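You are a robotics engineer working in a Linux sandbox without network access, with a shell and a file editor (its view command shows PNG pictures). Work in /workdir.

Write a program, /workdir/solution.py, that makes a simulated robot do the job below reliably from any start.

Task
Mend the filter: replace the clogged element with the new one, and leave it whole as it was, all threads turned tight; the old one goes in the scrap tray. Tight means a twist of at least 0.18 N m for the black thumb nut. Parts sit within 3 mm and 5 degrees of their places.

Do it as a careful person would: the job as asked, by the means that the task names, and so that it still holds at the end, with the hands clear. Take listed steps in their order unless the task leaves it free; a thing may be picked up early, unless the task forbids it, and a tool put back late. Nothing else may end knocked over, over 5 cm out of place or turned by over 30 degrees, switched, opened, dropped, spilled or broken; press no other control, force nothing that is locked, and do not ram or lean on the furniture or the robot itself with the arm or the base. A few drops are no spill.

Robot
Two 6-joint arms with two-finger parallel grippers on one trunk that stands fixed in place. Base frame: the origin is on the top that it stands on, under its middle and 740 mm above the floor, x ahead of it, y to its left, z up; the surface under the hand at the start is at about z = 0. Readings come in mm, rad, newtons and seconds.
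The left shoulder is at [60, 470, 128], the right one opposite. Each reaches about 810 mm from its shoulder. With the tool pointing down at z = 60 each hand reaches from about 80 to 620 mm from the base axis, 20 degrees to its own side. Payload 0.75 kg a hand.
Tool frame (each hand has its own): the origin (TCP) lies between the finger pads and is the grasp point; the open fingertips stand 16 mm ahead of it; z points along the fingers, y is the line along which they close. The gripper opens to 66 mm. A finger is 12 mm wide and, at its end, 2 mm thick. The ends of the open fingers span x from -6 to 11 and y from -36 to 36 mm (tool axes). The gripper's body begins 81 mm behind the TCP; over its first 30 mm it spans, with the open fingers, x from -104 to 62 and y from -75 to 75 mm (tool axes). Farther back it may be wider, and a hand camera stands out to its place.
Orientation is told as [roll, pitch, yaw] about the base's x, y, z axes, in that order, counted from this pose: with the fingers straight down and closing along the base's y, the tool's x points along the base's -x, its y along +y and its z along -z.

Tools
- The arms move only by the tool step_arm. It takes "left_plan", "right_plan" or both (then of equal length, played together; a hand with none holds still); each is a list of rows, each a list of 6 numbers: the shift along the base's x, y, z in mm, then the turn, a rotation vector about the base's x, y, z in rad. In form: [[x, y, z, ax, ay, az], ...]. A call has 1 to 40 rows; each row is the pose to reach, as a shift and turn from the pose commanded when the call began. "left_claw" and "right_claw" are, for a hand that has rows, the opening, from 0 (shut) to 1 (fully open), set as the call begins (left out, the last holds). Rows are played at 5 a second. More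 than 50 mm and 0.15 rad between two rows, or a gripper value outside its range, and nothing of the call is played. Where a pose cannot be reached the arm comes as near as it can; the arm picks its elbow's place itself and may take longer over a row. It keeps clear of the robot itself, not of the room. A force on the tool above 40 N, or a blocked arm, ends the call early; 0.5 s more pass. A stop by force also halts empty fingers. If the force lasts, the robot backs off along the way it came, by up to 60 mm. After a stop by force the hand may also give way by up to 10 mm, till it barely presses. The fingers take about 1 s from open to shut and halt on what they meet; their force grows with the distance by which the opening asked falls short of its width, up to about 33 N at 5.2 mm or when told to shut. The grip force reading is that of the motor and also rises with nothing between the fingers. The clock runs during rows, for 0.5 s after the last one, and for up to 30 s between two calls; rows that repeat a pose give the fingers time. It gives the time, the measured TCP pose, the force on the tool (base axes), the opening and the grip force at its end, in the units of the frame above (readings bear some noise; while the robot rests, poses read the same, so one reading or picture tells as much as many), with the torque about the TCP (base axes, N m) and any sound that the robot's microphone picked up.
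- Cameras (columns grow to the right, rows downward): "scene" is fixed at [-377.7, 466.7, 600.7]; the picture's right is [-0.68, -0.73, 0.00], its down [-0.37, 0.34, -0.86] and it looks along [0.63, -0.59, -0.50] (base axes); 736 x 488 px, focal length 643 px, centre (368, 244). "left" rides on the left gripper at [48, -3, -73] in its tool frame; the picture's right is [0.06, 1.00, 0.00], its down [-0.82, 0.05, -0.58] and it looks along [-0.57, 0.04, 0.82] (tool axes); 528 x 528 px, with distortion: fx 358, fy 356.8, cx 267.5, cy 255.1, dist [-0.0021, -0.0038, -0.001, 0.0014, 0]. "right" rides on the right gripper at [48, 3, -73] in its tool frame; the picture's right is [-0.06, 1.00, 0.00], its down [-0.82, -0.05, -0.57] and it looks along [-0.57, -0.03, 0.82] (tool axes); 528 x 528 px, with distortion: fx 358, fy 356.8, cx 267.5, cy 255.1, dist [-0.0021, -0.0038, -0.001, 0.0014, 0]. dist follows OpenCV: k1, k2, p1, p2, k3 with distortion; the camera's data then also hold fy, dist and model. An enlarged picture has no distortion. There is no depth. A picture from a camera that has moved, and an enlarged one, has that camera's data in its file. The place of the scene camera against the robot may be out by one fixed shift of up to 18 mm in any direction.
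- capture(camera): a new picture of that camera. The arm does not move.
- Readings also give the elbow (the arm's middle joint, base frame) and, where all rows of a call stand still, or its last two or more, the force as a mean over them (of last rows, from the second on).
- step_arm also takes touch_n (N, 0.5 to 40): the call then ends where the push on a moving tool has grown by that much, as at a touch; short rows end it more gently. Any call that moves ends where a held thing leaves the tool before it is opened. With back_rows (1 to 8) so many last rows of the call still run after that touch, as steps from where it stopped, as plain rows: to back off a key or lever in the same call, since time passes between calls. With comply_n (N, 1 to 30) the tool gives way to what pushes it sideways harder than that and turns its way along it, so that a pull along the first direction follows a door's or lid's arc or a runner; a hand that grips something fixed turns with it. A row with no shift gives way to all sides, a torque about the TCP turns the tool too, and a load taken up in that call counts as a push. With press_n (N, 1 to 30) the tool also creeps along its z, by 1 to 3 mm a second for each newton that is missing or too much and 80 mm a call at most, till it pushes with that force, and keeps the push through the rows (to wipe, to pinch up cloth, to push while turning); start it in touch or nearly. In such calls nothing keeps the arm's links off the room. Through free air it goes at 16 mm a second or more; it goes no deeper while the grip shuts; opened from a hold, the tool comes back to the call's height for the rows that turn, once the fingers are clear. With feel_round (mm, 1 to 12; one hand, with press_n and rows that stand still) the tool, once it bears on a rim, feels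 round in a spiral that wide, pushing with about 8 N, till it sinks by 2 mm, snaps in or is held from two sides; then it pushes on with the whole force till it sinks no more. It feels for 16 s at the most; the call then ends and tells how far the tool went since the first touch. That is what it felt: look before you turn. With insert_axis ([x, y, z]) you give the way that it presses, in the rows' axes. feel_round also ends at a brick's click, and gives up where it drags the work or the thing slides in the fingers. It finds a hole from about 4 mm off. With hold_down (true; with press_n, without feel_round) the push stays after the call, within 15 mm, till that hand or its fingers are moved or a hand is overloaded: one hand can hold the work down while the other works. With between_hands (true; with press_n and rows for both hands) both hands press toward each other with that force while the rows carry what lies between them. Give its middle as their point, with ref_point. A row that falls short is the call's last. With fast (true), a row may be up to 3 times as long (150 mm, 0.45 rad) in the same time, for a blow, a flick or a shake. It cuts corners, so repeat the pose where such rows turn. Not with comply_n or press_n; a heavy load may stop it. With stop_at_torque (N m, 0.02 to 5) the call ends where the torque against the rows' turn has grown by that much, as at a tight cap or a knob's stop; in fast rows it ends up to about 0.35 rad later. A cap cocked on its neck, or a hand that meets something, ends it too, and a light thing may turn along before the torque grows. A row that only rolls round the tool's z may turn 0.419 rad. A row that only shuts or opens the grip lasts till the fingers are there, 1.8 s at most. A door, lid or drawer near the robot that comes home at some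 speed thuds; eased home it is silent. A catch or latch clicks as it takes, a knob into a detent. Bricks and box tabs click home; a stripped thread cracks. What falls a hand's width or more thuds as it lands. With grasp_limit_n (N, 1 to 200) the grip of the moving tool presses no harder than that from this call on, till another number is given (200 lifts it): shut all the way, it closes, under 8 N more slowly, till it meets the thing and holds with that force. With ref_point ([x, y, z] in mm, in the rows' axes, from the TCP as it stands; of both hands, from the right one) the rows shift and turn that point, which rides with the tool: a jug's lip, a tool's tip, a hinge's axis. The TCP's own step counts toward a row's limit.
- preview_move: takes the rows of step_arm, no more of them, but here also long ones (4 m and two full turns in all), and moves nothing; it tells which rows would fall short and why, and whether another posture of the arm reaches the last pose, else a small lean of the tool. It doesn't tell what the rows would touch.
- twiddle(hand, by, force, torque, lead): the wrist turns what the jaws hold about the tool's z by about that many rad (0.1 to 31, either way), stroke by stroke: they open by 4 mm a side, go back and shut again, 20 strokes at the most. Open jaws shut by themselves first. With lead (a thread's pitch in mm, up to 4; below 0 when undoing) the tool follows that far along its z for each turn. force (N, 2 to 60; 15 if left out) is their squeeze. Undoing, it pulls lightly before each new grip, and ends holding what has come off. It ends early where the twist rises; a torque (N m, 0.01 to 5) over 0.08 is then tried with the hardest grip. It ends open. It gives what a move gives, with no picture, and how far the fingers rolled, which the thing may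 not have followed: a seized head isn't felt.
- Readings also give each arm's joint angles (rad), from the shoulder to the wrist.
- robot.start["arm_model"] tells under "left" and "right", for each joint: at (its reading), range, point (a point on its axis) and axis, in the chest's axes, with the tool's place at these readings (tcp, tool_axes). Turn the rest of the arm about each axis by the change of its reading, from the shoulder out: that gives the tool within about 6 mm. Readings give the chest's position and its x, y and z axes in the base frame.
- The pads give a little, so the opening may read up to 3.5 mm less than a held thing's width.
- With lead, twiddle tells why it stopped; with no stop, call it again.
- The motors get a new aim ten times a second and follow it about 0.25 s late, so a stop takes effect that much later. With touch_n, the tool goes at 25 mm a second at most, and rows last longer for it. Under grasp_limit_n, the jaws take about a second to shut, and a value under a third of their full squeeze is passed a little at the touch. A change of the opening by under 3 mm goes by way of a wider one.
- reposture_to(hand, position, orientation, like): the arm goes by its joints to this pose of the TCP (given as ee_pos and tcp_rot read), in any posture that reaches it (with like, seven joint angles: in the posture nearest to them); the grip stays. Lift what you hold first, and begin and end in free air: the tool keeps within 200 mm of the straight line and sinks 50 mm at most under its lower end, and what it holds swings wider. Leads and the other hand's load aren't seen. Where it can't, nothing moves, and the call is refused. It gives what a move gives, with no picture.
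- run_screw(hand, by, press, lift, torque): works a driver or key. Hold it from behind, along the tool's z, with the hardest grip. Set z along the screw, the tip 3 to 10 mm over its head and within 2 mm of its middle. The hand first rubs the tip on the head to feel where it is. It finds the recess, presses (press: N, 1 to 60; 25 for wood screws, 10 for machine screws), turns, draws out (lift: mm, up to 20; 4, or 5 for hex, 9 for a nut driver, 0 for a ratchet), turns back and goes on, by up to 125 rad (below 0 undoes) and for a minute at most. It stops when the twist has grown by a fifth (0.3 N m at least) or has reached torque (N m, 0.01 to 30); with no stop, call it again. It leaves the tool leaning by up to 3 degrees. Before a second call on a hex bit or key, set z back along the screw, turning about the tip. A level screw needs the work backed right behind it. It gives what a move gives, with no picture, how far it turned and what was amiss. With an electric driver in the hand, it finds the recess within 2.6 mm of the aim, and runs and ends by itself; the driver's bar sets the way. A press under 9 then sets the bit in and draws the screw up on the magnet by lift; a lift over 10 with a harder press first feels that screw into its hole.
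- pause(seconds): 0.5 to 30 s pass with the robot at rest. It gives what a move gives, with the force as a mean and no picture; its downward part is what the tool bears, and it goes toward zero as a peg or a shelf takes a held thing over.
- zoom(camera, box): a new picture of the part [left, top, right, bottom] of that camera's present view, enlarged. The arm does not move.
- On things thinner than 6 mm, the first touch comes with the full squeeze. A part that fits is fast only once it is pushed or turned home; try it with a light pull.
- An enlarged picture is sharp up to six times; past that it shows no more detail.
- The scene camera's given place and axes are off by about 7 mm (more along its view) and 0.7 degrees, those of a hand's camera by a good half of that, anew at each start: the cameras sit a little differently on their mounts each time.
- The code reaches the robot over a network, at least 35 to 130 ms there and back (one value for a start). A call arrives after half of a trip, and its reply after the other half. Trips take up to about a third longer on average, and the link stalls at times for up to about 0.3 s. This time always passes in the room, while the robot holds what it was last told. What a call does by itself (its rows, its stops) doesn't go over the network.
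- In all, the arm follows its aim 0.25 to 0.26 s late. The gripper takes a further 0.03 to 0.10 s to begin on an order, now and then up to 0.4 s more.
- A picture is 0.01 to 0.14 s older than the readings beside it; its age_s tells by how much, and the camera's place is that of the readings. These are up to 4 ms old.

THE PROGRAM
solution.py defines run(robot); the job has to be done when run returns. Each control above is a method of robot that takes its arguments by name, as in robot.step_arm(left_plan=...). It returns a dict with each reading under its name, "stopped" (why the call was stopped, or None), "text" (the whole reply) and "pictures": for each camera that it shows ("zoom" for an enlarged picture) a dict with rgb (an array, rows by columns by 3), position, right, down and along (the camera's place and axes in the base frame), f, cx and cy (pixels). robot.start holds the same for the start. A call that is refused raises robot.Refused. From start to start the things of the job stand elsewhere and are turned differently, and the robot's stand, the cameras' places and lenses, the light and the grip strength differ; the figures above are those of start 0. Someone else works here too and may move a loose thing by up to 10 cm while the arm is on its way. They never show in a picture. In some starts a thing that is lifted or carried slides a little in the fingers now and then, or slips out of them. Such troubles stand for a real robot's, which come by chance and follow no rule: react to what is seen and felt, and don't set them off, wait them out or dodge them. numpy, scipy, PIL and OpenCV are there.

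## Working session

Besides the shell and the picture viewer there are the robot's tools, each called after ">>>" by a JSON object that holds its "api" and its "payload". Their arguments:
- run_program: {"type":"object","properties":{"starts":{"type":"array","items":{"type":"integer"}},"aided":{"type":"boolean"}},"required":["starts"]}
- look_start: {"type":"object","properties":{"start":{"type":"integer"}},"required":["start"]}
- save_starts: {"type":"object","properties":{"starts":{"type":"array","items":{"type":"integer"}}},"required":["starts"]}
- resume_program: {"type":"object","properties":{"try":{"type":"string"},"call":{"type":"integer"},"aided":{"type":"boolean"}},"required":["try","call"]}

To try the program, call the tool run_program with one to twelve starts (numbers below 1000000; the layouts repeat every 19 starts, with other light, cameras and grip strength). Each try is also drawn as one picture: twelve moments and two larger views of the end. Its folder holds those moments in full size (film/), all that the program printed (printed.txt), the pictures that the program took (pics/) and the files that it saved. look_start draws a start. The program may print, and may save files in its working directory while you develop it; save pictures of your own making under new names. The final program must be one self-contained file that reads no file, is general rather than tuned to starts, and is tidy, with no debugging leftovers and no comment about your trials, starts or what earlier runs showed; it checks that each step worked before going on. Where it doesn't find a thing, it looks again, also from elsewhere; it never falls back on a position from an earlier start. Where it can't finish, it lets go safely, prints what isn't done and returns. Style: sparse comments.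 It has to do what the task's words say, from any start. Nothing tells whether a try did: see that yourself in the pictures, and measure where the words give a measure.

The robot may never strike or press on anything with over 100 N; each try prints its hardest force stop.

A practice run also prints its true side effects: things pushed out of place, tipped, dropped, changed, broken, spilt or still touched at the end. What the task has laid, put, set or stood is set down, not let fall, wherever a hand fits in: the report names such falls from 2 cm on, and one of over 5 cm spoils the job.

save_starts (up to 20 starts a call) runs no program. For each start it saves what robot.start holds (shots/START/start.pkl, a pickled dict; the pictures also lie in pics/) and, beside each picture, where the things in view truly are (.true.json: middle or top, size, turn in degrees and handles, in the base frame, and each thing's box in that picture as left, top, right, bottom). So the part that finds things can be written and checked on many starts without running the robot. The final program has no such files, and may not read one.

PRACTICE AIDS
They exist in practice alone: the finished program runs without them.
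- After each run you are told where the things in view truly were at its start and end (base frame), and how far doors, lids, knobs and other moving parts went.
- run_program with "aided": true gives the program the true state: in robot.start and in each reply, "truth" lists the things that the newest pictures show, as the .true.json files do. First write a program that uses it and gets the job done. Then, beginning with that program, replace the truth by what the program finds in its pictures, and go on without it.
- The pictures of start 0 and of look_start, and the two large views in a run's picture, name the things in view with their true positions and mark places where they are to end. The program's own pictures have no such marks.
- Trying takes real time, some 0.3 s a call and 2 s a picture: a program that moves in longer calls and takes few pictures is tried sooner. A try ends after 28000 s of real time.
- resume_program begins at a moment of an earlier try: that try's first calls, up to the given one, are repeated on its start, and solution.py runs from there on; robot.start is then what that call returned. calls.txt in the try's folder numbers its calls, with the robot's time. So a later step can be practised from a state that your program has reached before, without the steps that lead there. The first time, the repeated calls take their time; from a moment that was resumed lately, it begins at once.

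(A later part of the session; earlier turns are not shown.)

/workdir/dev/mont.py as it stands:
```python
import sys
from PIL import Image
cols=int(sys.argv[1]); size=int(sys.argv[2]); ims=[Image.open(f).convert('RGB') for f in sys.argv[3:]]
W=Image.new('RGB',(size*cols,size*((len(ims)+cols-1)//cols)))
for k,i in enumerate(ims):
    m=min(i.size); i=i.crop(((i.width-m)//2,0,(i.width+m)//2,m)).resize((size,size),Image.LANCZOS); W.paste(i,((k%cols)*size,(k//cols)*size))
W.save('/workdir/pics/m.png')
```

```bash
cd /workdir; d=runs/007_start0; head -60 $d/printed.txt | cut -c1-210; grep turned $d/printed.txt | cut -c1-210
```

```text
mount right [ 1.3   4.17 -4.26] 0.6904761904761905
locate 4 [-4.92  3.5   0.28] [ 2.09  2.93 -1.98] 0.21
   settle 0 [-0.67 -1.27  0.2 ] [-0.05  0.09  0.25] [  1.5 -12.    5.    0.2  -1.   -1. ]
   settle 1 [-0.02 -1.15  0.21] [ 0.03  0.25 -0.06] [ -0.9 -12.    5.    1.   -0.6  -0.7]
   settle 2 [ 0.55  0.18 -0.55] [ 0.38  0.14 -0.19] [ -1.5 -11.5  -3.9   1.   -1.    0.4]
   settle 3 [ 1.61  0.57 -0.14] [ 0.03 -0.19 -0.26] [-1.5 -4.7 -5.  -1.   1.   1. ]
   settle 4 [1.11 0.2  0.87] [-0.07 -0.14 -0.01] [-1.5 -4.9 -5.  -1.  -0.5 -0.9]
   settle 5 [-1.04  1.03  0.6 ] [-0.07 -0.14  0.27] [ 1.5 -4.3 -5.  -1.  -0.9 -1. ]
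   settle 6 [-2.02  1.23  0.47] [0.06 0.35 0.22] [ 1.5 -4.4 -5.   1.  -1.  -1. ]
   settle 7 [-0.65  0.95 -0.07] [-0.1  -0.01  0.07] [ 1.5 -3.4 -5.  -1.  -1.   0.3]
locate 4 [ 0.39 -0.01 -0.27] [ 0.01 -0.   -0.01] 0.58
   settle 0 [ 0.9   0.47 -0.87] [-0.21 -0.1   0.02] [ 0.3 12.  -0.6 -1.   1.   0.5]
   settle 1 [ 0.72 -0.13 -0.8 ] [-0.35 -0.05  0.01] [-0.1 12.  -5.  -1.   1.   0. ]
   settle 2 [ 0.61 -0.25  0.11] [-0.35  0.05 -0.02] [-1.  11.8  4.6 -1.   0.1 -0.5]
   settle 3 [0.96 1.17 2.24] [ 0.03 -0.07 -0.02] [-1.5 11.7 -2.7 -1.   1.  -0.7]
   settle 4 [0.66 1.09 2.34] [-0.01 -0.03  0.  ] [-1.5 11.8 -5.  -1.   1.  -1. ]
   settle 5 [0.29 0.53 0.62] [-0.13  0.1  -0.01] [-1.5 11.5 -5.   0.1 -0.4 -1. ]
   settle 6 [ 0.2   0.17 -0.2 ] [-0.2   0.12 -0.01] [-1.5 11.2 -3.5  1.  -1.  -1. ]
locate 4 [ 0.15  0.06 -0.09] [ 0.05  0.02 -0.08] 0.56
   settle 0 [ 0.09  1.65 -3.25] [-0.13  0.19  0.17] [-1.5 12.   0.1  1.  -1.  -1. ]
   settle 1 [0.29 0.72 1.6 ] [ 0.12 -0.02 -0.16] [-1.5 10.7 -5.   0.6  1.   1. ]
   settle 2 [-0.12 -0.47  2.49] [ 0.11 -0.01 -0.16] [-1.5  5.7 -4.4  1.   1.   1. ]
   settle 3 [-0.21 -0.32  0.8 ] [ 0.2  -0.04 -0.14] [-1.4  5.7 -5.   1.   1.   1. ]
   settle 4 [-0.13 -0.19  0.73] [ 0.22 -0.04  0.19] [-1.5  6.1 -5.   1.   1.  -1. ]
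q [ 1.28  0.47  1.22 -0.06  1.48  1.23]
rolled [  0.93  -0.56 137.43] [ 0.68 -1.2 ] q5 2.6 F [-2.7 -8.4 -3.3] [ 0.13 -0.08  0.03] 40.8 [('clear', 80.0, -90.0, 0), ('black', 126.0, -90.0, 0)] None 30.1
   settle 0 [-0.93  0.56 -0.43] [ 1.2   0.68 -0.  ] [-1.5  6.1 -5.   1.   1.  -1. ]
   settle 1 [ 0.86 -0.35 -0.58] [0.87 0.28 0.4 ] [ -1.5 -12.    5.    1.   -1.   -1. ]
   settle 2 [ 0.59 -0.23  3.04] [0.42 0.04 0.5 ] [ -1.5 -12.   -1.1   1.    1.   -1. ]
   settle 3 [ 0.49 -0.05  2.49] [ 0.36  0.02 -0.03] [ -1.5 -12.   -1.5   1.    0.8   1. ]
   settle 4 [-0.47  0.32  0.21] [ 0.03 -0.21 -0.07] [  1.4 -11.7  -1.4  -1.    0.1   1. ]
   settle 5 [-0.58  0.02 -1.43] [-0.26 -0.11 -0.08] [ 1.5 -8.1 -5.  -1.   1.   1. ]
   settle 6 [-0.81  0.21 -1.03] [-0.26  0.11 -0.04] [ 1.5 -7.   5.   0.3 -1.   1. ]
   settle 7 [-0.58  0.95 -0.28] [-0.12  0.06 -0.04] [ 1.5 -6.5  4.4  0.7 -1.   1. ]
set [  0.08  -0.91 137.18] [0.05 0.09] q5 2.59 F [1.9 8.1 2. ] [-0.14  0.09  0.  ] 40.8 [('clear', 80.0, -90.0, 0), ('black', 126.0, -90.0, 0)] None 37.8
shut [  1.56  -0.55 135.36] [0.3  0.44] q5 2.59 F [ 5.1 12.4  0.2] [-0.37  0.18 -0.01] 28.6 [('clear', 80.0, -90.0, 0), ('black', 126.0, -90.0, 0)] None 39.3
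turned [ -0.29   0.46 136.67] [ 1.5  -1.06] q5 -2.58 F [ 3.7 13.5  1.6] [-0.31  0.08 -0.08] 28.6 [('clear', 80.0, -90.0, 0), ('black', 126.0, -152.0, 0)] None 42.5
back [ -2.51  -0.63 136.12] [-0.61 -1.62] q5 2.58 F [ 3.  12.8  2. ] [-0.17  0.12 -0.01] 40.5 [('clear', 80.0, -90.0, 0), ('black', 126.0, -152.0, 0)] None 47.2
   settle 0 [-1.28 -0.58 -1.42] [-0.05  0.04  0.44] [  0.5 -12.    5.   -0.6  -1.   -1. ]
   settle 1 [-1.    0.43 -0.37] [-0.    0.03  0.56] [ 1.5 -9.1  0.8 -0.3  1.  -1. ]
   settle 2 [-0.95  0.96  1.18] [0.   0.23 0.22] [ 1.5 -7.2 -2.4  1.   1.  -1. ]
   settle 3 [-0.68  1.21  0.96] [ 0.12  0.17 -0.06] [ 1.5 -7.5 -5.   1.  -0.8  1. ]
   settle 4 [ 0.41  0.1  -0.68] [-0.26 -0.13 -0.01] [ 1.5 -6.  -4.8 -1.  -1.   1. ]
   settle 5 [ 0.38  0.04 -0.83] [-0.25 -0.02  0.04] [ 1.2 -5.8  5.  -1.  -1.  -0. ]
   settle 6 [ 0.38  0.11 -0.92] [-0.25 -0.02  0.04] [ 1.2 -5.6  5.  -1.  -1.  -0.4]
   settle 7 [ 0.46  0.18 -0.92] [-0.23 -0.03  0.04] [ 1.  -5.4  5.  -1.  -1.  -0.8]
set [  0.65  -0.3  135.93] [0.4  0.27] q5 2.58 F [ 3.7 10.2  1.5] [-0.21  0.14 -0.03] 40.5 [('clear', 80.0, -90.0, 0), ('black', 126.0, -152.0, 0)] None 55.8
shut [  1.41  -0.24 136.  ] [0.34 0.41] q5 2.58 F [ 3.9 11.8  0.8] [-0.27 -0.04 -0.01] 29.1 [('clear', 80.0, -90.0, 0), ('black', 126.0, -153.0, 0)] None 57.3
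turned [ -0.2    0.53 137.11] [ 1.55 -0.88] q5 -2.6 F [ 2.1 12.8  3.7] [-0.27  0.08 -0.04] 29.2 [('clear', 80.0, -90.0, 0), ('black', 127.0, 145.0, 0)] None 60.5
back [ -0.79   0.44 134.85] [-0.17 -2.01] q5 2.57 F [ 4.  12.5  1.2] [-0.23  0.1  -0.04] 40.7 [('clear', 80.0, -90.0, 0), ('black', 127.0, 145.0, 0)] None 65.1
   settle 0 [ 0.21  1.55 -1.72] [-0.12  0.06  0.22] [-1.1 -3.7 -2.7  1.   0.8 -1. ]
   settle 1 [ 0.32  1.35 -1.89] [-0.27 -0.    0.15] [-0.3 12.  -5.  -0.6  1.  -1. ]
   settle 2 [ 0.1   0.97 -1.74] [-0.34  0.02  0.16] [ 1.5 12.  -5.  -1.   1.  -1. ]
   settle 3 [0.03 0.61 0.84] [-0.1  -0.05 -0.24] [ 1.5 12.  -5.  -1.   1.   1. ]
   settle 4 [-0.29 -0.49  1.2 ] [-0.09 -0.05 -0.25] [ 1.5  7.5 -1.3 -1.  -0.1  1. ]
   settle 5 [-0.29 -0.61 -0.38] [-0.1  -0.06 -0.02] [ 1.5  7.7 -3.3 -1.   1.   0.6]
   settle 6 [-0.58  0.69 -0.08] [0.37 0.03 0.23] [ 1.5  6.4  5.   1.  -1.  -1. ]
   settle 7 [-0.5   0.66 -0.03] [0.39 0.02 0.22] [ 1.5  6.2  5.   1.  -1.  -1. ]
set [ -0.43  -0.2  138.25] [ 0.03 -0.34] q5 2.57 F [1.1 0.7 1.6] [-0.22  0.04 -0.03] 40.7 [('clear', 80.0, -90.0, 0), ('black', 127.0, 145.0, 0)] None 73.5
shut [  1.42   0.03 138.04] [ 0.16 -0.13] q5 2.57 F [1.6 0.5 4. ] [-0.06 -0.01  0.  ] 28.4 [('clear', 80.0, -90.0, 0), ('black', 127.0, 144.0, 0)] None 75.0
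turned [ -0.29   0.46 136.67] [ 1.5  -1.06] q5 -2.58 F [ 3.7 13.5  1.6] [-0.31  0.08 -0.08] 28.6 [('clear', 80.0, -90.0, 0), ('black', 126.0, -152.0, 0)] None 42.5
turned [ -0.2    0.53 137.11] [ 1.55 -0.88] q5 -2.6 F [ 2.1 12.8  3.7] [-0.27  0.08 -0.04] 29.2 [('clear', 80.0, -90.0, 0), ('black', 127.0, 145.0, 0)] None 60.5
turned [  0.12   0.65 139.06] [ 0.97 -0.83] q5 -2.61 F [1.5 7.2 8.8] [-0.35  0.07 -0.04] 28.4 [('clear', 80.0, -90.0, 0), ('black', 128.0, 80.0, 0)] None 78.2
turned [  0.01   0.95 139.85] [ 1.13 -1.72] q5 -2.61 F [0.8 5.2 8.1] [-0.35  0.01 -0.07] 28.3 [('clear', 80.0, -90.0, 0), ('black', 129.0, 13.0, 0)] None 95.7
turned [  0.42   1.02 141.07] [ 0.9  -1.55] q5 -2.63 F [0.9 4.7 9.2] [-0.4  -0.11 -0.03] 27.9 [('clear', 80.0, -90.0, 0), ('black', 130.0, -49.0, 0)] None 111.3
turned [  0.13   0.96 142.87] [ 1.4  -1.39] q5 -2.64 F [ 3.5 12.2  0.4] [-0.1  -0.02 -0.04] 28.2 [('clear', 80.0, -90.0, 0), ('black', 130.0, -110.0, 0)] None 129.3
turned [ -0.19   0.49 143.35] [ 0.97 -0.78] q5 -2.65 F [1.8 6.2 8.7] [-0.35  0.04 -0.04] 28.7 [('clear', 80.0, -90.0, 0), ('black', 131.0, -172.0, 0)] None 141.1
turned [  0.32   0.86 142.5 ] [ 0.9  -0.75] q5 -2.66 F [2.1 7.6 6.8] [-0.13  0.02 -0.05] 28.7 [('clear', 80.0, -90.0, 0), ('black', 132.0, 124.0, 1)] None 154.0
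turned [  2.37   2.5  144.08] [ 0.95 -0.94] q5 -2.67 F [ 3.8 10.   3.4] [-0.07  0.13 -0.04] 27.9 [('clear', 80.0, -90.0, 0), ('black', 132.0, 71.0, 3)] None 171.5
turned [  1.77   2.21 145.66] [ 0.58 -0.41] q5 -2.68 F [2.9 9.1 8.8] [-0.17  0.07 -0.01] 28.1 [('clear', 80.0, -90.0, 0), ('black', 132.0, 10.0, 1)] None 189.6
turned [  0.77   1.54 145.16] [ 0.86 -0.78] q5 -2.68 F [2.1 6.1 6. ] [-0.09  0.04 -0.05] 28.5 [('clear', 80.0, -90.0, 0), ('black', 132.0, -52.0, 1)] None 207.6
turned [  0.07   0.6  145.1 ] [ 0.69 -0.94] q5 -2.69 F [2.9 8.3 8.2] [-0.15  0.   -0.02] 28.7 [('clear', 80.0, -90.0, 0), ('black', 132.0, -117.0, 1)] None 220.4
turned [  0.3    0.78 146.85] [ 0.4  -0.54] q5 -2.7 F [3.8 9.  8.3] [-0.16  0.04  0.  ] 28.4 [('clear', 80.0, -90.0, 0), ('black', 132.0, 178.0, 1)] None 236.1
turned [  5.64   5.84 148.09] [ 2.15 -0.67] q5 -2.65 F [ 6.3 24.6  0.6] [-0.04 -0.06 -0.5 ] 27.8 [('clear', 80.0, -90.0, 0), ('black', 132.0, 73.0, 0)] None 252.8
```

```bash
cd /workdir; d=runs/007_start0; python3 dev/mont.py 4 380 $(ls $d/pics/*.png | tail -8); grep -n "zoom\|capture" $d/calls.txt | tail -12 | tr '\n' ';'
```

```text
125:125 154.0 s capture;139:139 171.5 s capture;153:153 189.7 s capture;156:156 194.3 s zoom;168:168 207.6 s capture;171:171 212.2 s zoom;178:178 220.4 s capture;181:181 225.0 s zoom;191:191 236.1 s capture;194:194 240.7 s zoom;205:205 252.9 s capture;208:208 257.4 s zoom;
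```

View /workdir/pics/m.png

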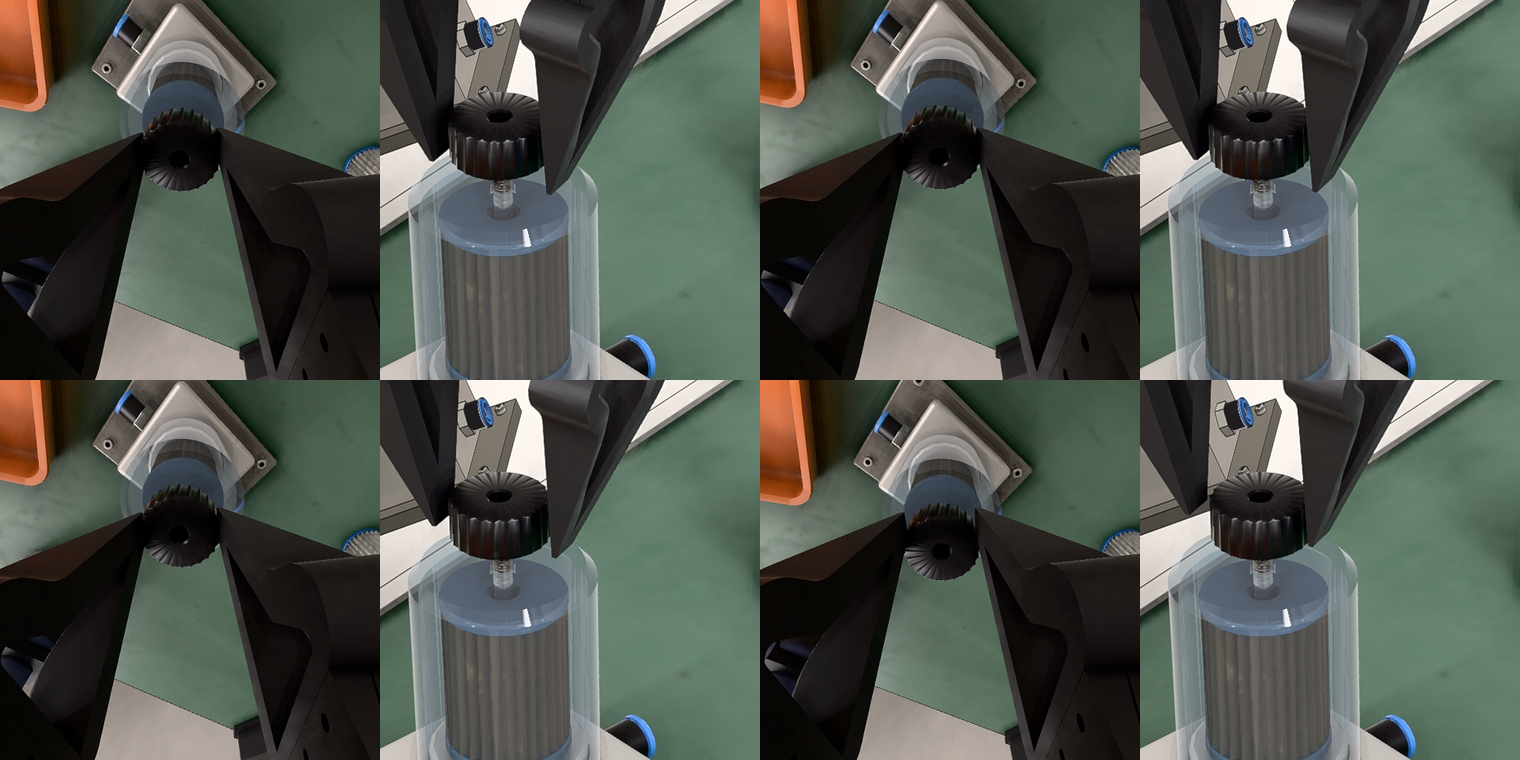

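```bash
cd /workdir; ls; ls dev runs; cat dev/core.py
```

```text
dev
pics
runs
shots
solution.py
start0
dev:
an1.py
an2.py
an3.py
an4.py
core.py
exp1.py
exp2.py
fing.py
geo1.py
geo2.py
geo3.py
geo4.py
geo5.py
hooks.py
lib.py
mk.sh
mont.py
plot.py
v1.py
v2.py

runs:
002_start0
003_start0
003_start3
003_start6
004_start0
005_start0
006_start0
006_start16
006_start3
006_start6
007_start0
import itertools

import cv2
import numpy as np
from scipy import ndimage
from scipy.spatial.transform import Rotation

UP = np.array([0.0, 0.0, 1.0])
DOWN = np.diag([-1.0, 1.0, -1.0])
SCREWS = np.array([[x, y, 8.5] for x in (-35, 35) for y in (-50, 50)])


class Trouble(Exception):
    pass


def turn(vector):
    return Rotation.from_rotvec(vector).as_matrix()


def turn_of(matrix):
    return Rotation.from_matrix(matrix).as_rotvec()


def norm(v):
    return np.linalg.norm(v, axis=-1)


def unit(v):
    return v / np.maximum(norm(v), 1e-9)[..., None]


def pointing_down(yaw):
    return turn(UP * yaw) @ DOWN


def robust_fit(residual, x, prior, sigma, scale, steps=3):
    """Gauss-Newton with a Cauchy loss on the residuals and a Gaussian prior on x."""
    x, sigma, eye = np.array(x, float), np.asarray(sigma, float), np.eye(len(x))
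    for _ in range(steps):
        r = residual(x)
        jac = np.array([(residual(x + e * sigma * 1e-3) - r) * 1e3 for e in eye]).T
        weight = 1 / (scale ** 2 + r ** 2)
        x += sigma * np.linalg.solve(jac.T @ (jac * weight[:, None]) + eye,
                                     -jac.T @ (weight * r) - (x - prior) / sigma)
    return x


class View:
    """A picture with its camera; pixel centres lie at half-integers."""

    def __init__(self, picture, position=None, axes=None):
        self.picture, self.rgb = picture, picture["rgb"]
        self.position = np.array(picture["position"], float) if position is None else position
        self.axes = np.c_[picture["right"], picture["down"], picture["along"]] if axes is None else axes
        self.focal = np.array([picture["f"], picture.get("fy", picture["f"])])
        self.centre = np.array([picture["cx"], picture["cy"]])
        self.size = np.array(self.rgb.shape[1::-1])

    def moved(self, shift, rotation, pivot):
        return View(self.picture, pivot + shift + rotation @ (self.position - pivot), rotation @ self.axes)

    def project(self, points):
        local = (np.asarray(points, float) - self.position) @ self.axes
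        x, y = (local[..., i] / np.maximum(local[..., 2], 1.0) for i in (0, 1))
        k1, k2, p1, p2 = self.picture.get("dist", np.zeros(4))[:4]
        r = np.minimum(x * x + y * y, 2.0)
        gain = 1 + r * (k1 + r * k2)
        return self.centre + self.focal * np.stack([x * gain + 2 * p1 * x * y + p2 * (r + 2 * x * x),
                                                    y * gain + 2 * p2 * x * y + p1 * (r + 2 * y * y)], -1)

    def on_level(self, pixels, z):
        xy = (np.asarray(pixels, float) - self.centre) / self.focal
        ray = np.concatenate([xy, np.ones_like(xy[..., :1])], -1) @ self.axes.T
        return self.position + ray * ((z - self.position[2]) / np.minimum(ray[..., 2:], -1e-3))

    def shows(self, pixels, margin=2):
        return np.all((pixels > margin) & (pixels < self.size - margin), -1)

    def plan(self, centre, half, step):
        """The picture laid flat on the level of centre: rows run along x, columns along y."""
        a = np.arange(-half, half + step / 2, step)
        grid = centre + np.stack(np.meshgrid(a, a, [0.0], indexing="ij"), -1)[:, :, 0]
        uv = (self.project(grid) - 0.5).astype(np.float32)
        return cv2.remap(self.rgb, uv, None, cv2.INTER_LINEAR).astype(np.float32), grid


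def sample(image, pixels):
    return ndimage.map_coordinates(image, [pixels[..., 1] - 0.5, pixels[..., 0] - 0.5], order=1, mode="nearest")


def normals(view, points, tangents):
    pixels = view.project(points)
    along = unit(view.project(points + 0.1 * tangents) - pixels)
    return pixels, np.c_[-along[:, 1], along[:, 0]]


def find_edges(image, pixels, outward, reach):
    """Offset and steepness of the sharpest rise of the image along each normal."""
    steps = np.arange(-reach - 3, reach + 3.01, 0.5)
    profile = sample(image, pixels[:, None] + steps[None, :, None] * outward[:, None])
    slope = 2 * ndimage.gaussian_filter1d(profile, 1.8, order=1, axis=1)[:, 5:-5]
    steps = steps[5:-5]
    best = (slope * (1 - 0.4 * (steps / reach) ** 2))[:, 1:-1].argmax(1) + 1
    a, b, c = (slope[np.arange(len(best)), best + i] for i in (-1, 0, 1))
    return steps[best] + 0.5 * np.clip(0.5 * (a - c) / np.minimum(a - 2 * b + c, -1e-9), -1, 1), b


def finger_outline(opening):
    y = opening / 2
    points, tangents = [], []
    for side in ([1, -1, 1], [1, 1, 1]):
        for a, b, n in (([8.9, y, 16], [0.6, y, 16], 10), ([-0.65, y, 14.5], [-4.4, y, -8], 16),
                        ([14.3, y + 5.3, -2], [10.3, y + 0.55, 14.5], 16)):
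            points.append(np.linspace(a, b, n) * side)
            tangents.append(np.tile(unit(np.subtract(b, a) * side) * side[1], (n, 1)))
    return np.vstack(points), np.vstack(tangents)


def find_mount(view, opening):
    """How far a hand camera (view in tool axes) truly sits from its given place, by the open fingers."""
    image = np.sqrt(view.rgb.max(2).astype(np.float32))
    points, tangents = finger_outline(opening)
    _, outward = normals(view, points, tangents)
    span = np.arange(-12, 12.1, 1.0)
    shifts = np.array(list(itertools.product(span, span, span[::2])))
    pixels = view.project(points - shifts[:, None])
    soft = cv2.GaussianBlur(image, (0, 0), 1.5)
    contrast = np.clip(sample(soft, pixels + 3 * outward) - sample(soft, pixels - 3 * outward), -1.5, 1.5)
    mount = shifts[contrast.mean(1).argmax()]
    for reach in (5, 3, 2):
        pixels, outward = normals(view, points - mount, tangents)
        offset, strength = find_edges(image, pixels, outward, reach)
        found, good = pixels + offset[:, None] * outward, strength > 0.2
        mount = robust_fit(lambda m: ((view.project(points - m) - found) * outward).sum(1)[good],
                           mount, 0.0, [4, 4, 5], 0.5)
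    return mount, np.mean(good & (abs(offset) < 1.2))


def screw_spots(view, centre, half):
    """Places on the plate's level that look like a bright ring round a dark hole."""
    step = 0.25
    plan, grid = view.plan(centre + UP * SCREWS[0, 2], half, step)
    grey = plan.mean(2)
    r = np.hypot(*np.mgrid[-14:15, -14:15]) * step
    window = ((r < 3.3) / np.sum(r < 3.3)).astype(np.float32)
    ring = np.interp(r, [1.4, 2.2], [0, 1]).astype(np.float32)
    ring -= (ring * window).sum()
    ring /= np.sqrt((ring ** 2 * window).sum())
    spread = cv2.filter2D(grey ** 2, -1, window) - cv2.filter2D(grey, -1, window) ** 2
    match = cv2.filter2D(grey, -1, ring * window) / np.sqrt(np.maximum(spread, 0) + 9)
    peaks = np.argwhere(((match == ndimage.maximum_filter(match, 9)) & (match > 0.7))[1:-1, 1:-1]) + 1
    spots = []
    for i, j in peaks[np.argsort(-match[tuple(peaks.T)])[:14]]:
        fine = [0.5 * (a - c) / min(a - 2 * b + c, -1e-9) for a, b, c in (match[i - 1:i + 2, j], match[i, j - 1:j + 2])]
        spots.append([*(grid[i, j, :2] + step * np.array(fine)), match[i, j]])
    return np.array(spots).reshape(-1, 3)


def match_screws(spots, centre):
    """The spots that make up the plate's screw pattern: its middle, its yaw, and a spot (or -1) for each screw."""
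    seen, model = spots[:, 0] + 1j * spots[:, 1], SCREWS[:, 0] + 1j * SCREWS[:, 1]
    best, found = 0.0, None
    for (i, j), (a, b) in itertools.product(itertools.permutations(range(len(seen)), 2),
                                            itertools.combinations(range(4), 2)):
        spin = (seen[j] - seen[i]) / (model[b] - model[a])
        if abs(abs(spin) - 1) > 0.12 or spin.real < 0:
            continue
        placed = (model - model[a]) * spin + seen[i]
        gaps = abs(placed[:, None] - seen)
        index = np.where(gaps.min(1) < 4, gaps.argmin(1), -1)
        score = spots[index[index >= 0], 2].sum() - abs(placed.mean() - complex(*centre[:2])) / 100
        if score > best:
            best, found = score, (np.array([placed.mean().real, placed.mean().imag, 0]), np.angle(spin), index)
    return found


class Arm:
    """One arm. Poses are true ones: the readings, corrected by joint offsets that its camera has measured."""

    def __init__(self, rig, side):
        self.rig, self.side = rig, side
        model = rig.robot.start["arm_model"][side]
        self.used = [j for j, axis in enumerate(model["axis"]) if np.any(axis)]
        chest = np.array(rig.state["chest position"])
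        self.axes = unit(np.array(model["axis"])[self.used])
        self.pivots = np.array(model["point"])[self.used] + chest
        self.zero, self.limits = np.array(model["at"])[self.used], np.array(model["range"])[self.used]
        self.tcp = np.array(model["tcp"]) + chest
        self.tool = Rotation.from_matrix(np.array(model["tool_axes"]).T).as_matrix()
        self.offsets, self.mount = np.zeros(6), np.zeros(3)
        self.band = np.array([1.5, 12.0, 5.0, 1.0, 1.0, 1.0]) * 1e-3
        self.slack = np.zeros(6)

    def read(self, name):
        return np.array(self.rig.state[f"{self.side}_{name}"], float)

    def chain(self, q):
        rotation, shift, axes, pivots = np.eye(3), np.zeros(3), [], []
        for axis, pivot, own in zip(self.axes, self.pivots, turn(self.axes * (q - self.zero)[:, None])):
            axes.append(rotation @ axis)
            pivots.append(rotation @ pivot + shift)
            shift = shift + rotation @ (pivot - own @ pivot)
            rotation = rotation @ own
        tcp = rotation @ self.tcp + shift
        return tcp, rotation @ self.tool, np.vstack([np.cross(axes, tcp - np.array(pivots)).T, np.transpose(axes)])

    def solve(self, position, rotation, q):
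        """Joint angles for a pose, from q on; None where it is out of reach."""
        scale = np.array([1, 1, 1, 200, 200, 200])
        for _ in range(40):
            p, r, jac = self.chain(q)
            error = np.r_[position - p, turn_of(rotation @ r.T)] * scale
            if norm(error) < 0.02:
                return q
            jac = jac * scale[:, None]
            step = np.linalg.solve(jac.T @ jac + 20 * np.eye(6), jac.T @ error)
            q = q + step * min(1.0, 0.4 / abs(step).max())
        return None

    def joints(self):
        """The joint readings are coarse; the tool's read pose refines them."""
        q = self.read("joint angles")[self.used]
        p, r, jac = self.chain(q)
        rotation = Rotation.from_euler("xyz", self.read("tcp_rot")).as_matrix() @ DOWN
        weight = 1 / np.array([0.12] * 3 + [0.002] * 3)
        error, jac = np.r_[self.read("ee_pos") - p, turn_of(rotation @ r.T)] * weight, jac * weight[:, None]
        return q + np.linalg.solve(jac.T @ jac + np.eye(6) / 0.0007 ** 2, jac.T @ error)

    def pose(self):
        return self.chain(self.joints() + self.offsets)[:2]

    def call(self, name="step_arm", **arguments):
        return self.rig.call(name, **arguments)

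    def follow(self, path, **options):
        """Plays a path of true joint angles, with each joint's dead band taken up beforehand."""
        q = self.joints()
        aim_p, aim_r, _ = self.chain(q + self.slack)
        slack, rows = self.slack, []
        for new in path - self.offsets:
            slack = np.where(abs(new - q) > 5e-4, self.band * np.sign(new - q), slack)
            q = new
            p, r, _ = self.chain(q + slack)
            rows.append([*(p - aim_p), *turn_of(r @ aim_r.T)])
        reply = self.call(**{f"{self.side}_plan": np.round(rows, 5).tolist()}, **options)
        self.slack = np.clip(q + slack - self.joints(), -self.band, self.band)
        return reply

    def go(self, position, rotation=None, pace=25.0, **options):
        p0, r0 = self.pose()
        spin = np.zeros(3) if rotation is None else turn_of(rotation @ r0.T)
        count = int(min(39, np.ceil(1.5 * max(norm(position - p0) / pace, norm(spin) / 0.09, 0.1))))
        path = [self.joints() + self.offsets]
        for t in np.linspace(0, 1, count + 1)[1:]:
            t = t * t * (3 - 2 * t)
            path.append(self.solve(p0 + t * (position - p0), turn(t * spin) @ r0, path[-1]))
            if path[-1] is None:
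                raise Trouble("out of reach")
        return self.follow(np.array(path[1:]), **options)

    def settle(self, position, rotation, tolerance=0.35, point=np.zeros(3), tries=8):
        """Brings a point of the tool (tool axes) to where it lies in the given pose, sparing the sticky shoulder."""
        if norm(self.pose()[0] - position) > 4 or norm(turn_of(rotation @ self.pose()[1].T)) > 0.03:
            self.go(position, rotation)
        weight = np.array([1, 1, 0.5, 50, 50, 30])
        for i in range(tries):
            q = self.joints() + self.offsets
            p, r, jac = self.chain(q)
            jac[:3] += np.cross(jac[3:].T, r @ point).T
            error = np.r_[position + rotation @ point - p - r @ point, turn_of(rotation @ r.T)]
            log('   settle', i, error[:3].round(2), np.degrees(error[3:]).round(2), (self.slack * 1e3).round(1))
            if norm(error[:2]) < tolerance and abs(error[2]) < 2.5 * tolerance and norm(error[3:]) < 0.03 * tolerance:
                return True
            if abs(np.linalg.solve(jac, error)[1]) < 0.005:
                jac[:, 1] = 0
            jac *= weight[:, None]
            step = np.linalg.solve(jac.T @ jac + 200 * np.eye(6), jac.T @ (error * weight))
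            self.follow(np.array([q + 0.85 * step] * 2))
        return False

    def roll(self, angle, pace=0.4, rise=0.0, **options):
        """Turns the tool about its own z, clockwise as seen from behind it."""
        axis = self.chain(self.joints())[1][:, 2]
        t = np.linspace(0, 1, int(np.ceil(abs(angle) / pace)) + 1)[1:, None]
        rows = t * np.r_[-rise * axis, angle * axis]
        return self.call(**{f"{self.side}_plan": rows.round(5).tolist()}, **options)

    def claw(self, opening, rows=5, **options):
        return self.call(**{f"{self.side}_plan": [[0.0] * 6] * rows, f"{self.side}_claw": opening}, **options)

    def corrected(self, picture):
        q = self.joints()
        (p, r, _), (true_p, true_r, _) = self.chain(q), self.chain(q + self.offsets)
        return View(picture).moved(true_p - p + true_r @ self.mount, true_r @ r.T, p)

    def look(self, points=None, margin=12):
        """A picture of the hand's camera, enlarged round the points if any are given."""
        if points is None:
            return self.corrected(self.rig.picture(self.side))
        p, r = self.pose()
        nominal = self.rig.robot.start["pictures"][self.side]
        view = View(nominal, p + r @ (self.eye.position + self.mount), r @ self.eye.axes)
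        return self.corrected(self.rig.picture(self.side, view, points, margin))

    def calibrate_mount(self):
        picture = self.rig.picture(self.side)
        p, r, _ = self.chain(self.joints())
        self.eye = View(picture).moved(-p, r.T, p)
        self.mount, share = find_mount(self.eye, float(self.read("opening")))
        log('mount', self.side, self.mount.round(2), share)
        return share > 0.6


class Rig:
    def __init__(self, robot):
        self.robot, self.state = robot, robot.start

    def call(self, name, **arguments):
        self.state = getattr(self.robot, name)(**arguments)
        return self.state

    def picture(self, camera, view=None, points=None, margin=12):
        if view is None:
            return self.robot.capture(camera=camera)["pictures"][camera]
        pixels = view.project(points)
        low, high = pixels.min(0) - margin, pixels.max(0) + margin
        half = view.size / 2 * np.clip(((high - low) / view.size).max(), 1 / 6, 1)
        middle = np.clip((low + high) / 2, half, view.size - half)
        box = np.r_[middle - half, middle + half].round().astype(int).tolist()
        return self.robot.zoom(camera=camera, box=box)["pictures"]["zoom"]
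```

```bash
cd /workdir; cat dev/hooks.py dev/mk.sh dev/exp1.py dev/exp2.py; cat dev/mont.py dev/plot.py
```

```text
import pickle as _pk, numpy as _np
_np.set_printoptions(suppress=True,linewidth=200,precision=2)
LOG=[]
def log(*a): print(*a,flush=True)
def keep(tag,**k): LOG.append((tag,k))
class Proxy:
    def __init__(s,r): s._r=r; s.start=r.start; s.Refused=r.Refused; s.n=0; s.last=r.start
    def __getattr__(s,name):
        def f(**k):
            res=getattr(s._r,name)(**k); s.n+=1
            if 'left_ee_pos' in res: s.last=res
            if 'truth' in res: s.truth=res['truth']
            LOG.append((name,dict(n=s.n,args=k,res=res)))
            if name not in('capture','zoom','step_arm','preview_move') or res.get('stopped') or any(a in k for a in('press_n','touch_n','comply_n')):
                extra=[l for l in res['text'].split('\n') if not l.startswith(('left_','right_','chest','t:','left joints','right joints'))]
                h=k.get('hand') or ('left' if 'left_plan' in k else 'right')
                print(f'#{s.n}',name,{a:b for a,b in k.items() if 'plan' not in a},'->',res.get('stopped'),extra,res.get(h+'_ee_pos'),res.get(h+'_ft_force'),res.get(h+'_moment'),res.get(h+'_opening'),flush=True)
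            return res
        return f
def dump(): _pk.dump(LOG,open('log.pkl','wb'))
#!/bin/bash
# builds a development solution.py from the hooks and the given parts
cd /workdir; cat dev/hooks.py "$@" > solution.py
cat >> solution.py <<'EOT'

def run(robot):
    try: main(Proxy(robot))
    finally: dump()
EOT
def locate(arm,c,yaw,first=False):
    pts=c+SCREWS@turn(UP*yaw).T
    v=arm.look(np.vstack([pts,c+UP*135]),45 if first else 14)
    spots=screw_spots(v,c,90); mid,yw,idx=match_screws(spots,c)
    ok=idx>=0; uv=v.project(np.c_[spots[idx,:2],SCREWS[:,2]])
    p,r,J=arm.chain(arm.joints()+arm.offsets)
    def res(d):
        w=J@d; return (v.moved(w[:3],turn(w[3:]),p).project(pts)-uv)[ok].ravel()
    d=np.zeros(6)
    for sc in (20,3,.4): d=robust_fit(res,d,0.,[.05 if first else .005]*6,sc)
    arm.offsets=arm.offsets+d; w=J@d
    log('locate',ok.sum(),w[:3],np.degrees(w[3:]),abs(res(d)).max().round(2))
    keep('view',view=v.moved(w[:3],turn(w[3:]),p).__dict__,c=c,pose=arm.pose())
def main(robot):
    rig=Rig(robot); R=Arm(rig,'right'); L=Arm(rig,'left')
    T={t['name']:t for t in robot.start['truth'] if 'centre' in t}
    c=np.array(T['black thumb nut']['centre']); c[2]=0
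    L.go(np.array([268,300,300.]),DOWN)
    R.go(c+[0,0,250],DOWN); R.calibrate_mount()
    locate(R,c,0,True)
    R.settle(c+[0,0,200],DOWN); locate(R,c,0)
    R.settle(c+[0,0,165],DOWN); locate(R,c,0)
    R.settle(c+[0,0,137],DOWN)
    log('q',R.joints())
    def state(tag,r=None): 
        p,Q=R.pose(); log(tag,p-c,np.degrees(turn_of(Q@DOWN.T))[:2] if 0 else Q[:2,2]*57.3,'q5',R.joints()[5].round(2),'F',R.read('ft_force'),R.read('moment'),R.read('opening'),[(t['name'][:5],t['centre'][2],t['yaw'],t['tilt']) for t in robot.truth if t['name'][:5] in('black','clear')],rig.state['stopped'],rig.state['t'])
    R.claw(0.62,2)
    R.roll(2.6-R.joints()[5]); state('rolled')
    for i in range(14):
        z=137+0.8*i
        R.settle(c+[0,0,z],turn(np.cross(R.pose()[1][:,2],-UP))@R.pose()[1]); state('set')
        R.claw(0.0,3); state('shut')
        R.roll(-5.2,rise=0.8); R.look(); state('turned')
        R.claw(0.62,3)
        R.roll(5.2); state('back')
        if i>=9: rig.picture('scene',View(robot.start['pictures']['scene']),np.array([c+UP*100,c+UP*170]),20)
def main(robot):
    rig=Rig(robot); R=Arm(rig,'right'); L=Arm(rig,'left')
    T={t['name']:t for t in robot.start['truth'] if 'centre' in t}
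    c=np.array(T['black thumb nut']['centre']); c[2]=0
    L.go(np.array([268,300,300.]),DOWN)
    R.go(c+[0,0,250],DOWN); R.go(c+[0,0,190],DOWN)
    q0=R.joints(); cmd=q0.copy(); rng=np.random.default_rng(1)
    def step(new,n,tag):
        nonlocal cmd
        p0,r0,_=R.chain(cmd); rows=[]
        for t in np.linspace(0,1,n+1)[1:]:
            p,r,_=R.chain(cmd+t*(new-cmd)); rows.append([*(p-p0),*turn_of(r@r0.T)])
        R.call(right_plan=np.round(rows,5).tolist()); cmd=new
        keep('j',cmd=cmd-q0,q=R.joints()-q0,kind=tag)
    A=np.array([12,28,28,14,16,12])*1e-3
    tri=lambda x:2/np.pi*np.arcsin(np.sin(x))
    for i in range(1,51): step(q0+A*tri(i*2*np.pi/np.array([20,36,28,24,32,22])),1,'slow')
    for i in range(30): step(q0+A*rng.uniform(-1,1,6),1,'jump')
    for i in range(30): step(q0+A*rng.uniform(-1,1,6),6,'ramp')
import sys
from PIL import Image
cols=int(sys.argv[1]); size=int(sys.argv[2]); ims=[Image.open(f).convert('RGB') for f in sys.argv[3:]]
W=Image.new('RGB',(size*cols,size*((len(ims)+cols-1)//cols)))
for k,i in enumerate(ims):
    m=min(i.size); i=i.crop(((i.width-m)//2,0,(i.width+m)//2,m)).resize((size,size),Image.LANCZOS); W.paste(i,((k%cols)*size,(k//cols)*size))
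W.save('/workdir/pics/m.png')
import numpy as np,cv2
from PIL import Image
COL=[(30,90,220),(230,100,0),(0,150,0),(200,0,0),(140,0,180),(0,0,0)]
def panel(series,title='',w=420,h=250):
    im=np.full((h,w,3),255,np.uint8); a=np.concatenate([np.ravel(s) for s in series]); lo,hi=np.nanmin(a),np.nanmax(a)+1e-9
    for k,s in enumerate(series):
        s=np.asarray(s,float); P=np.c_[45+np.arange(len(s))*(w-55)/max(1,len(s)-1),h-10-(s-lo)/(hi-lo)*(h-30)].astype(np.int32)
        cv2.polylines(im,[P],False,COL[k],1,cv2.LINE_AA)
        if k: [cv2.circle(im,tuple(map(int,p)),1,COL[k],-1) for p in P]
    for t,p in((f'{hi:.1f}',(0,22)),(f'{lo:.1f}',(0,h-8)),(title,(w//2-30,14))): cv2.putText(im,t,p,0,.42,(0,0,0),1,cv2.LINE_AA)
    cv2.rectangle(im,(0,0),(w-1,h-1),(180,180,180)); return im
def grid(ps,cols,out='pics/m.png'):
    ps=list(ps)
    while len(ps)%cols: ps.append(ps[0]*0)
    Image.fromarray(np.vstack([np.hstack(ps[i:i+cols]) for i in range(0,len(ps),cols)])).save(out)
```

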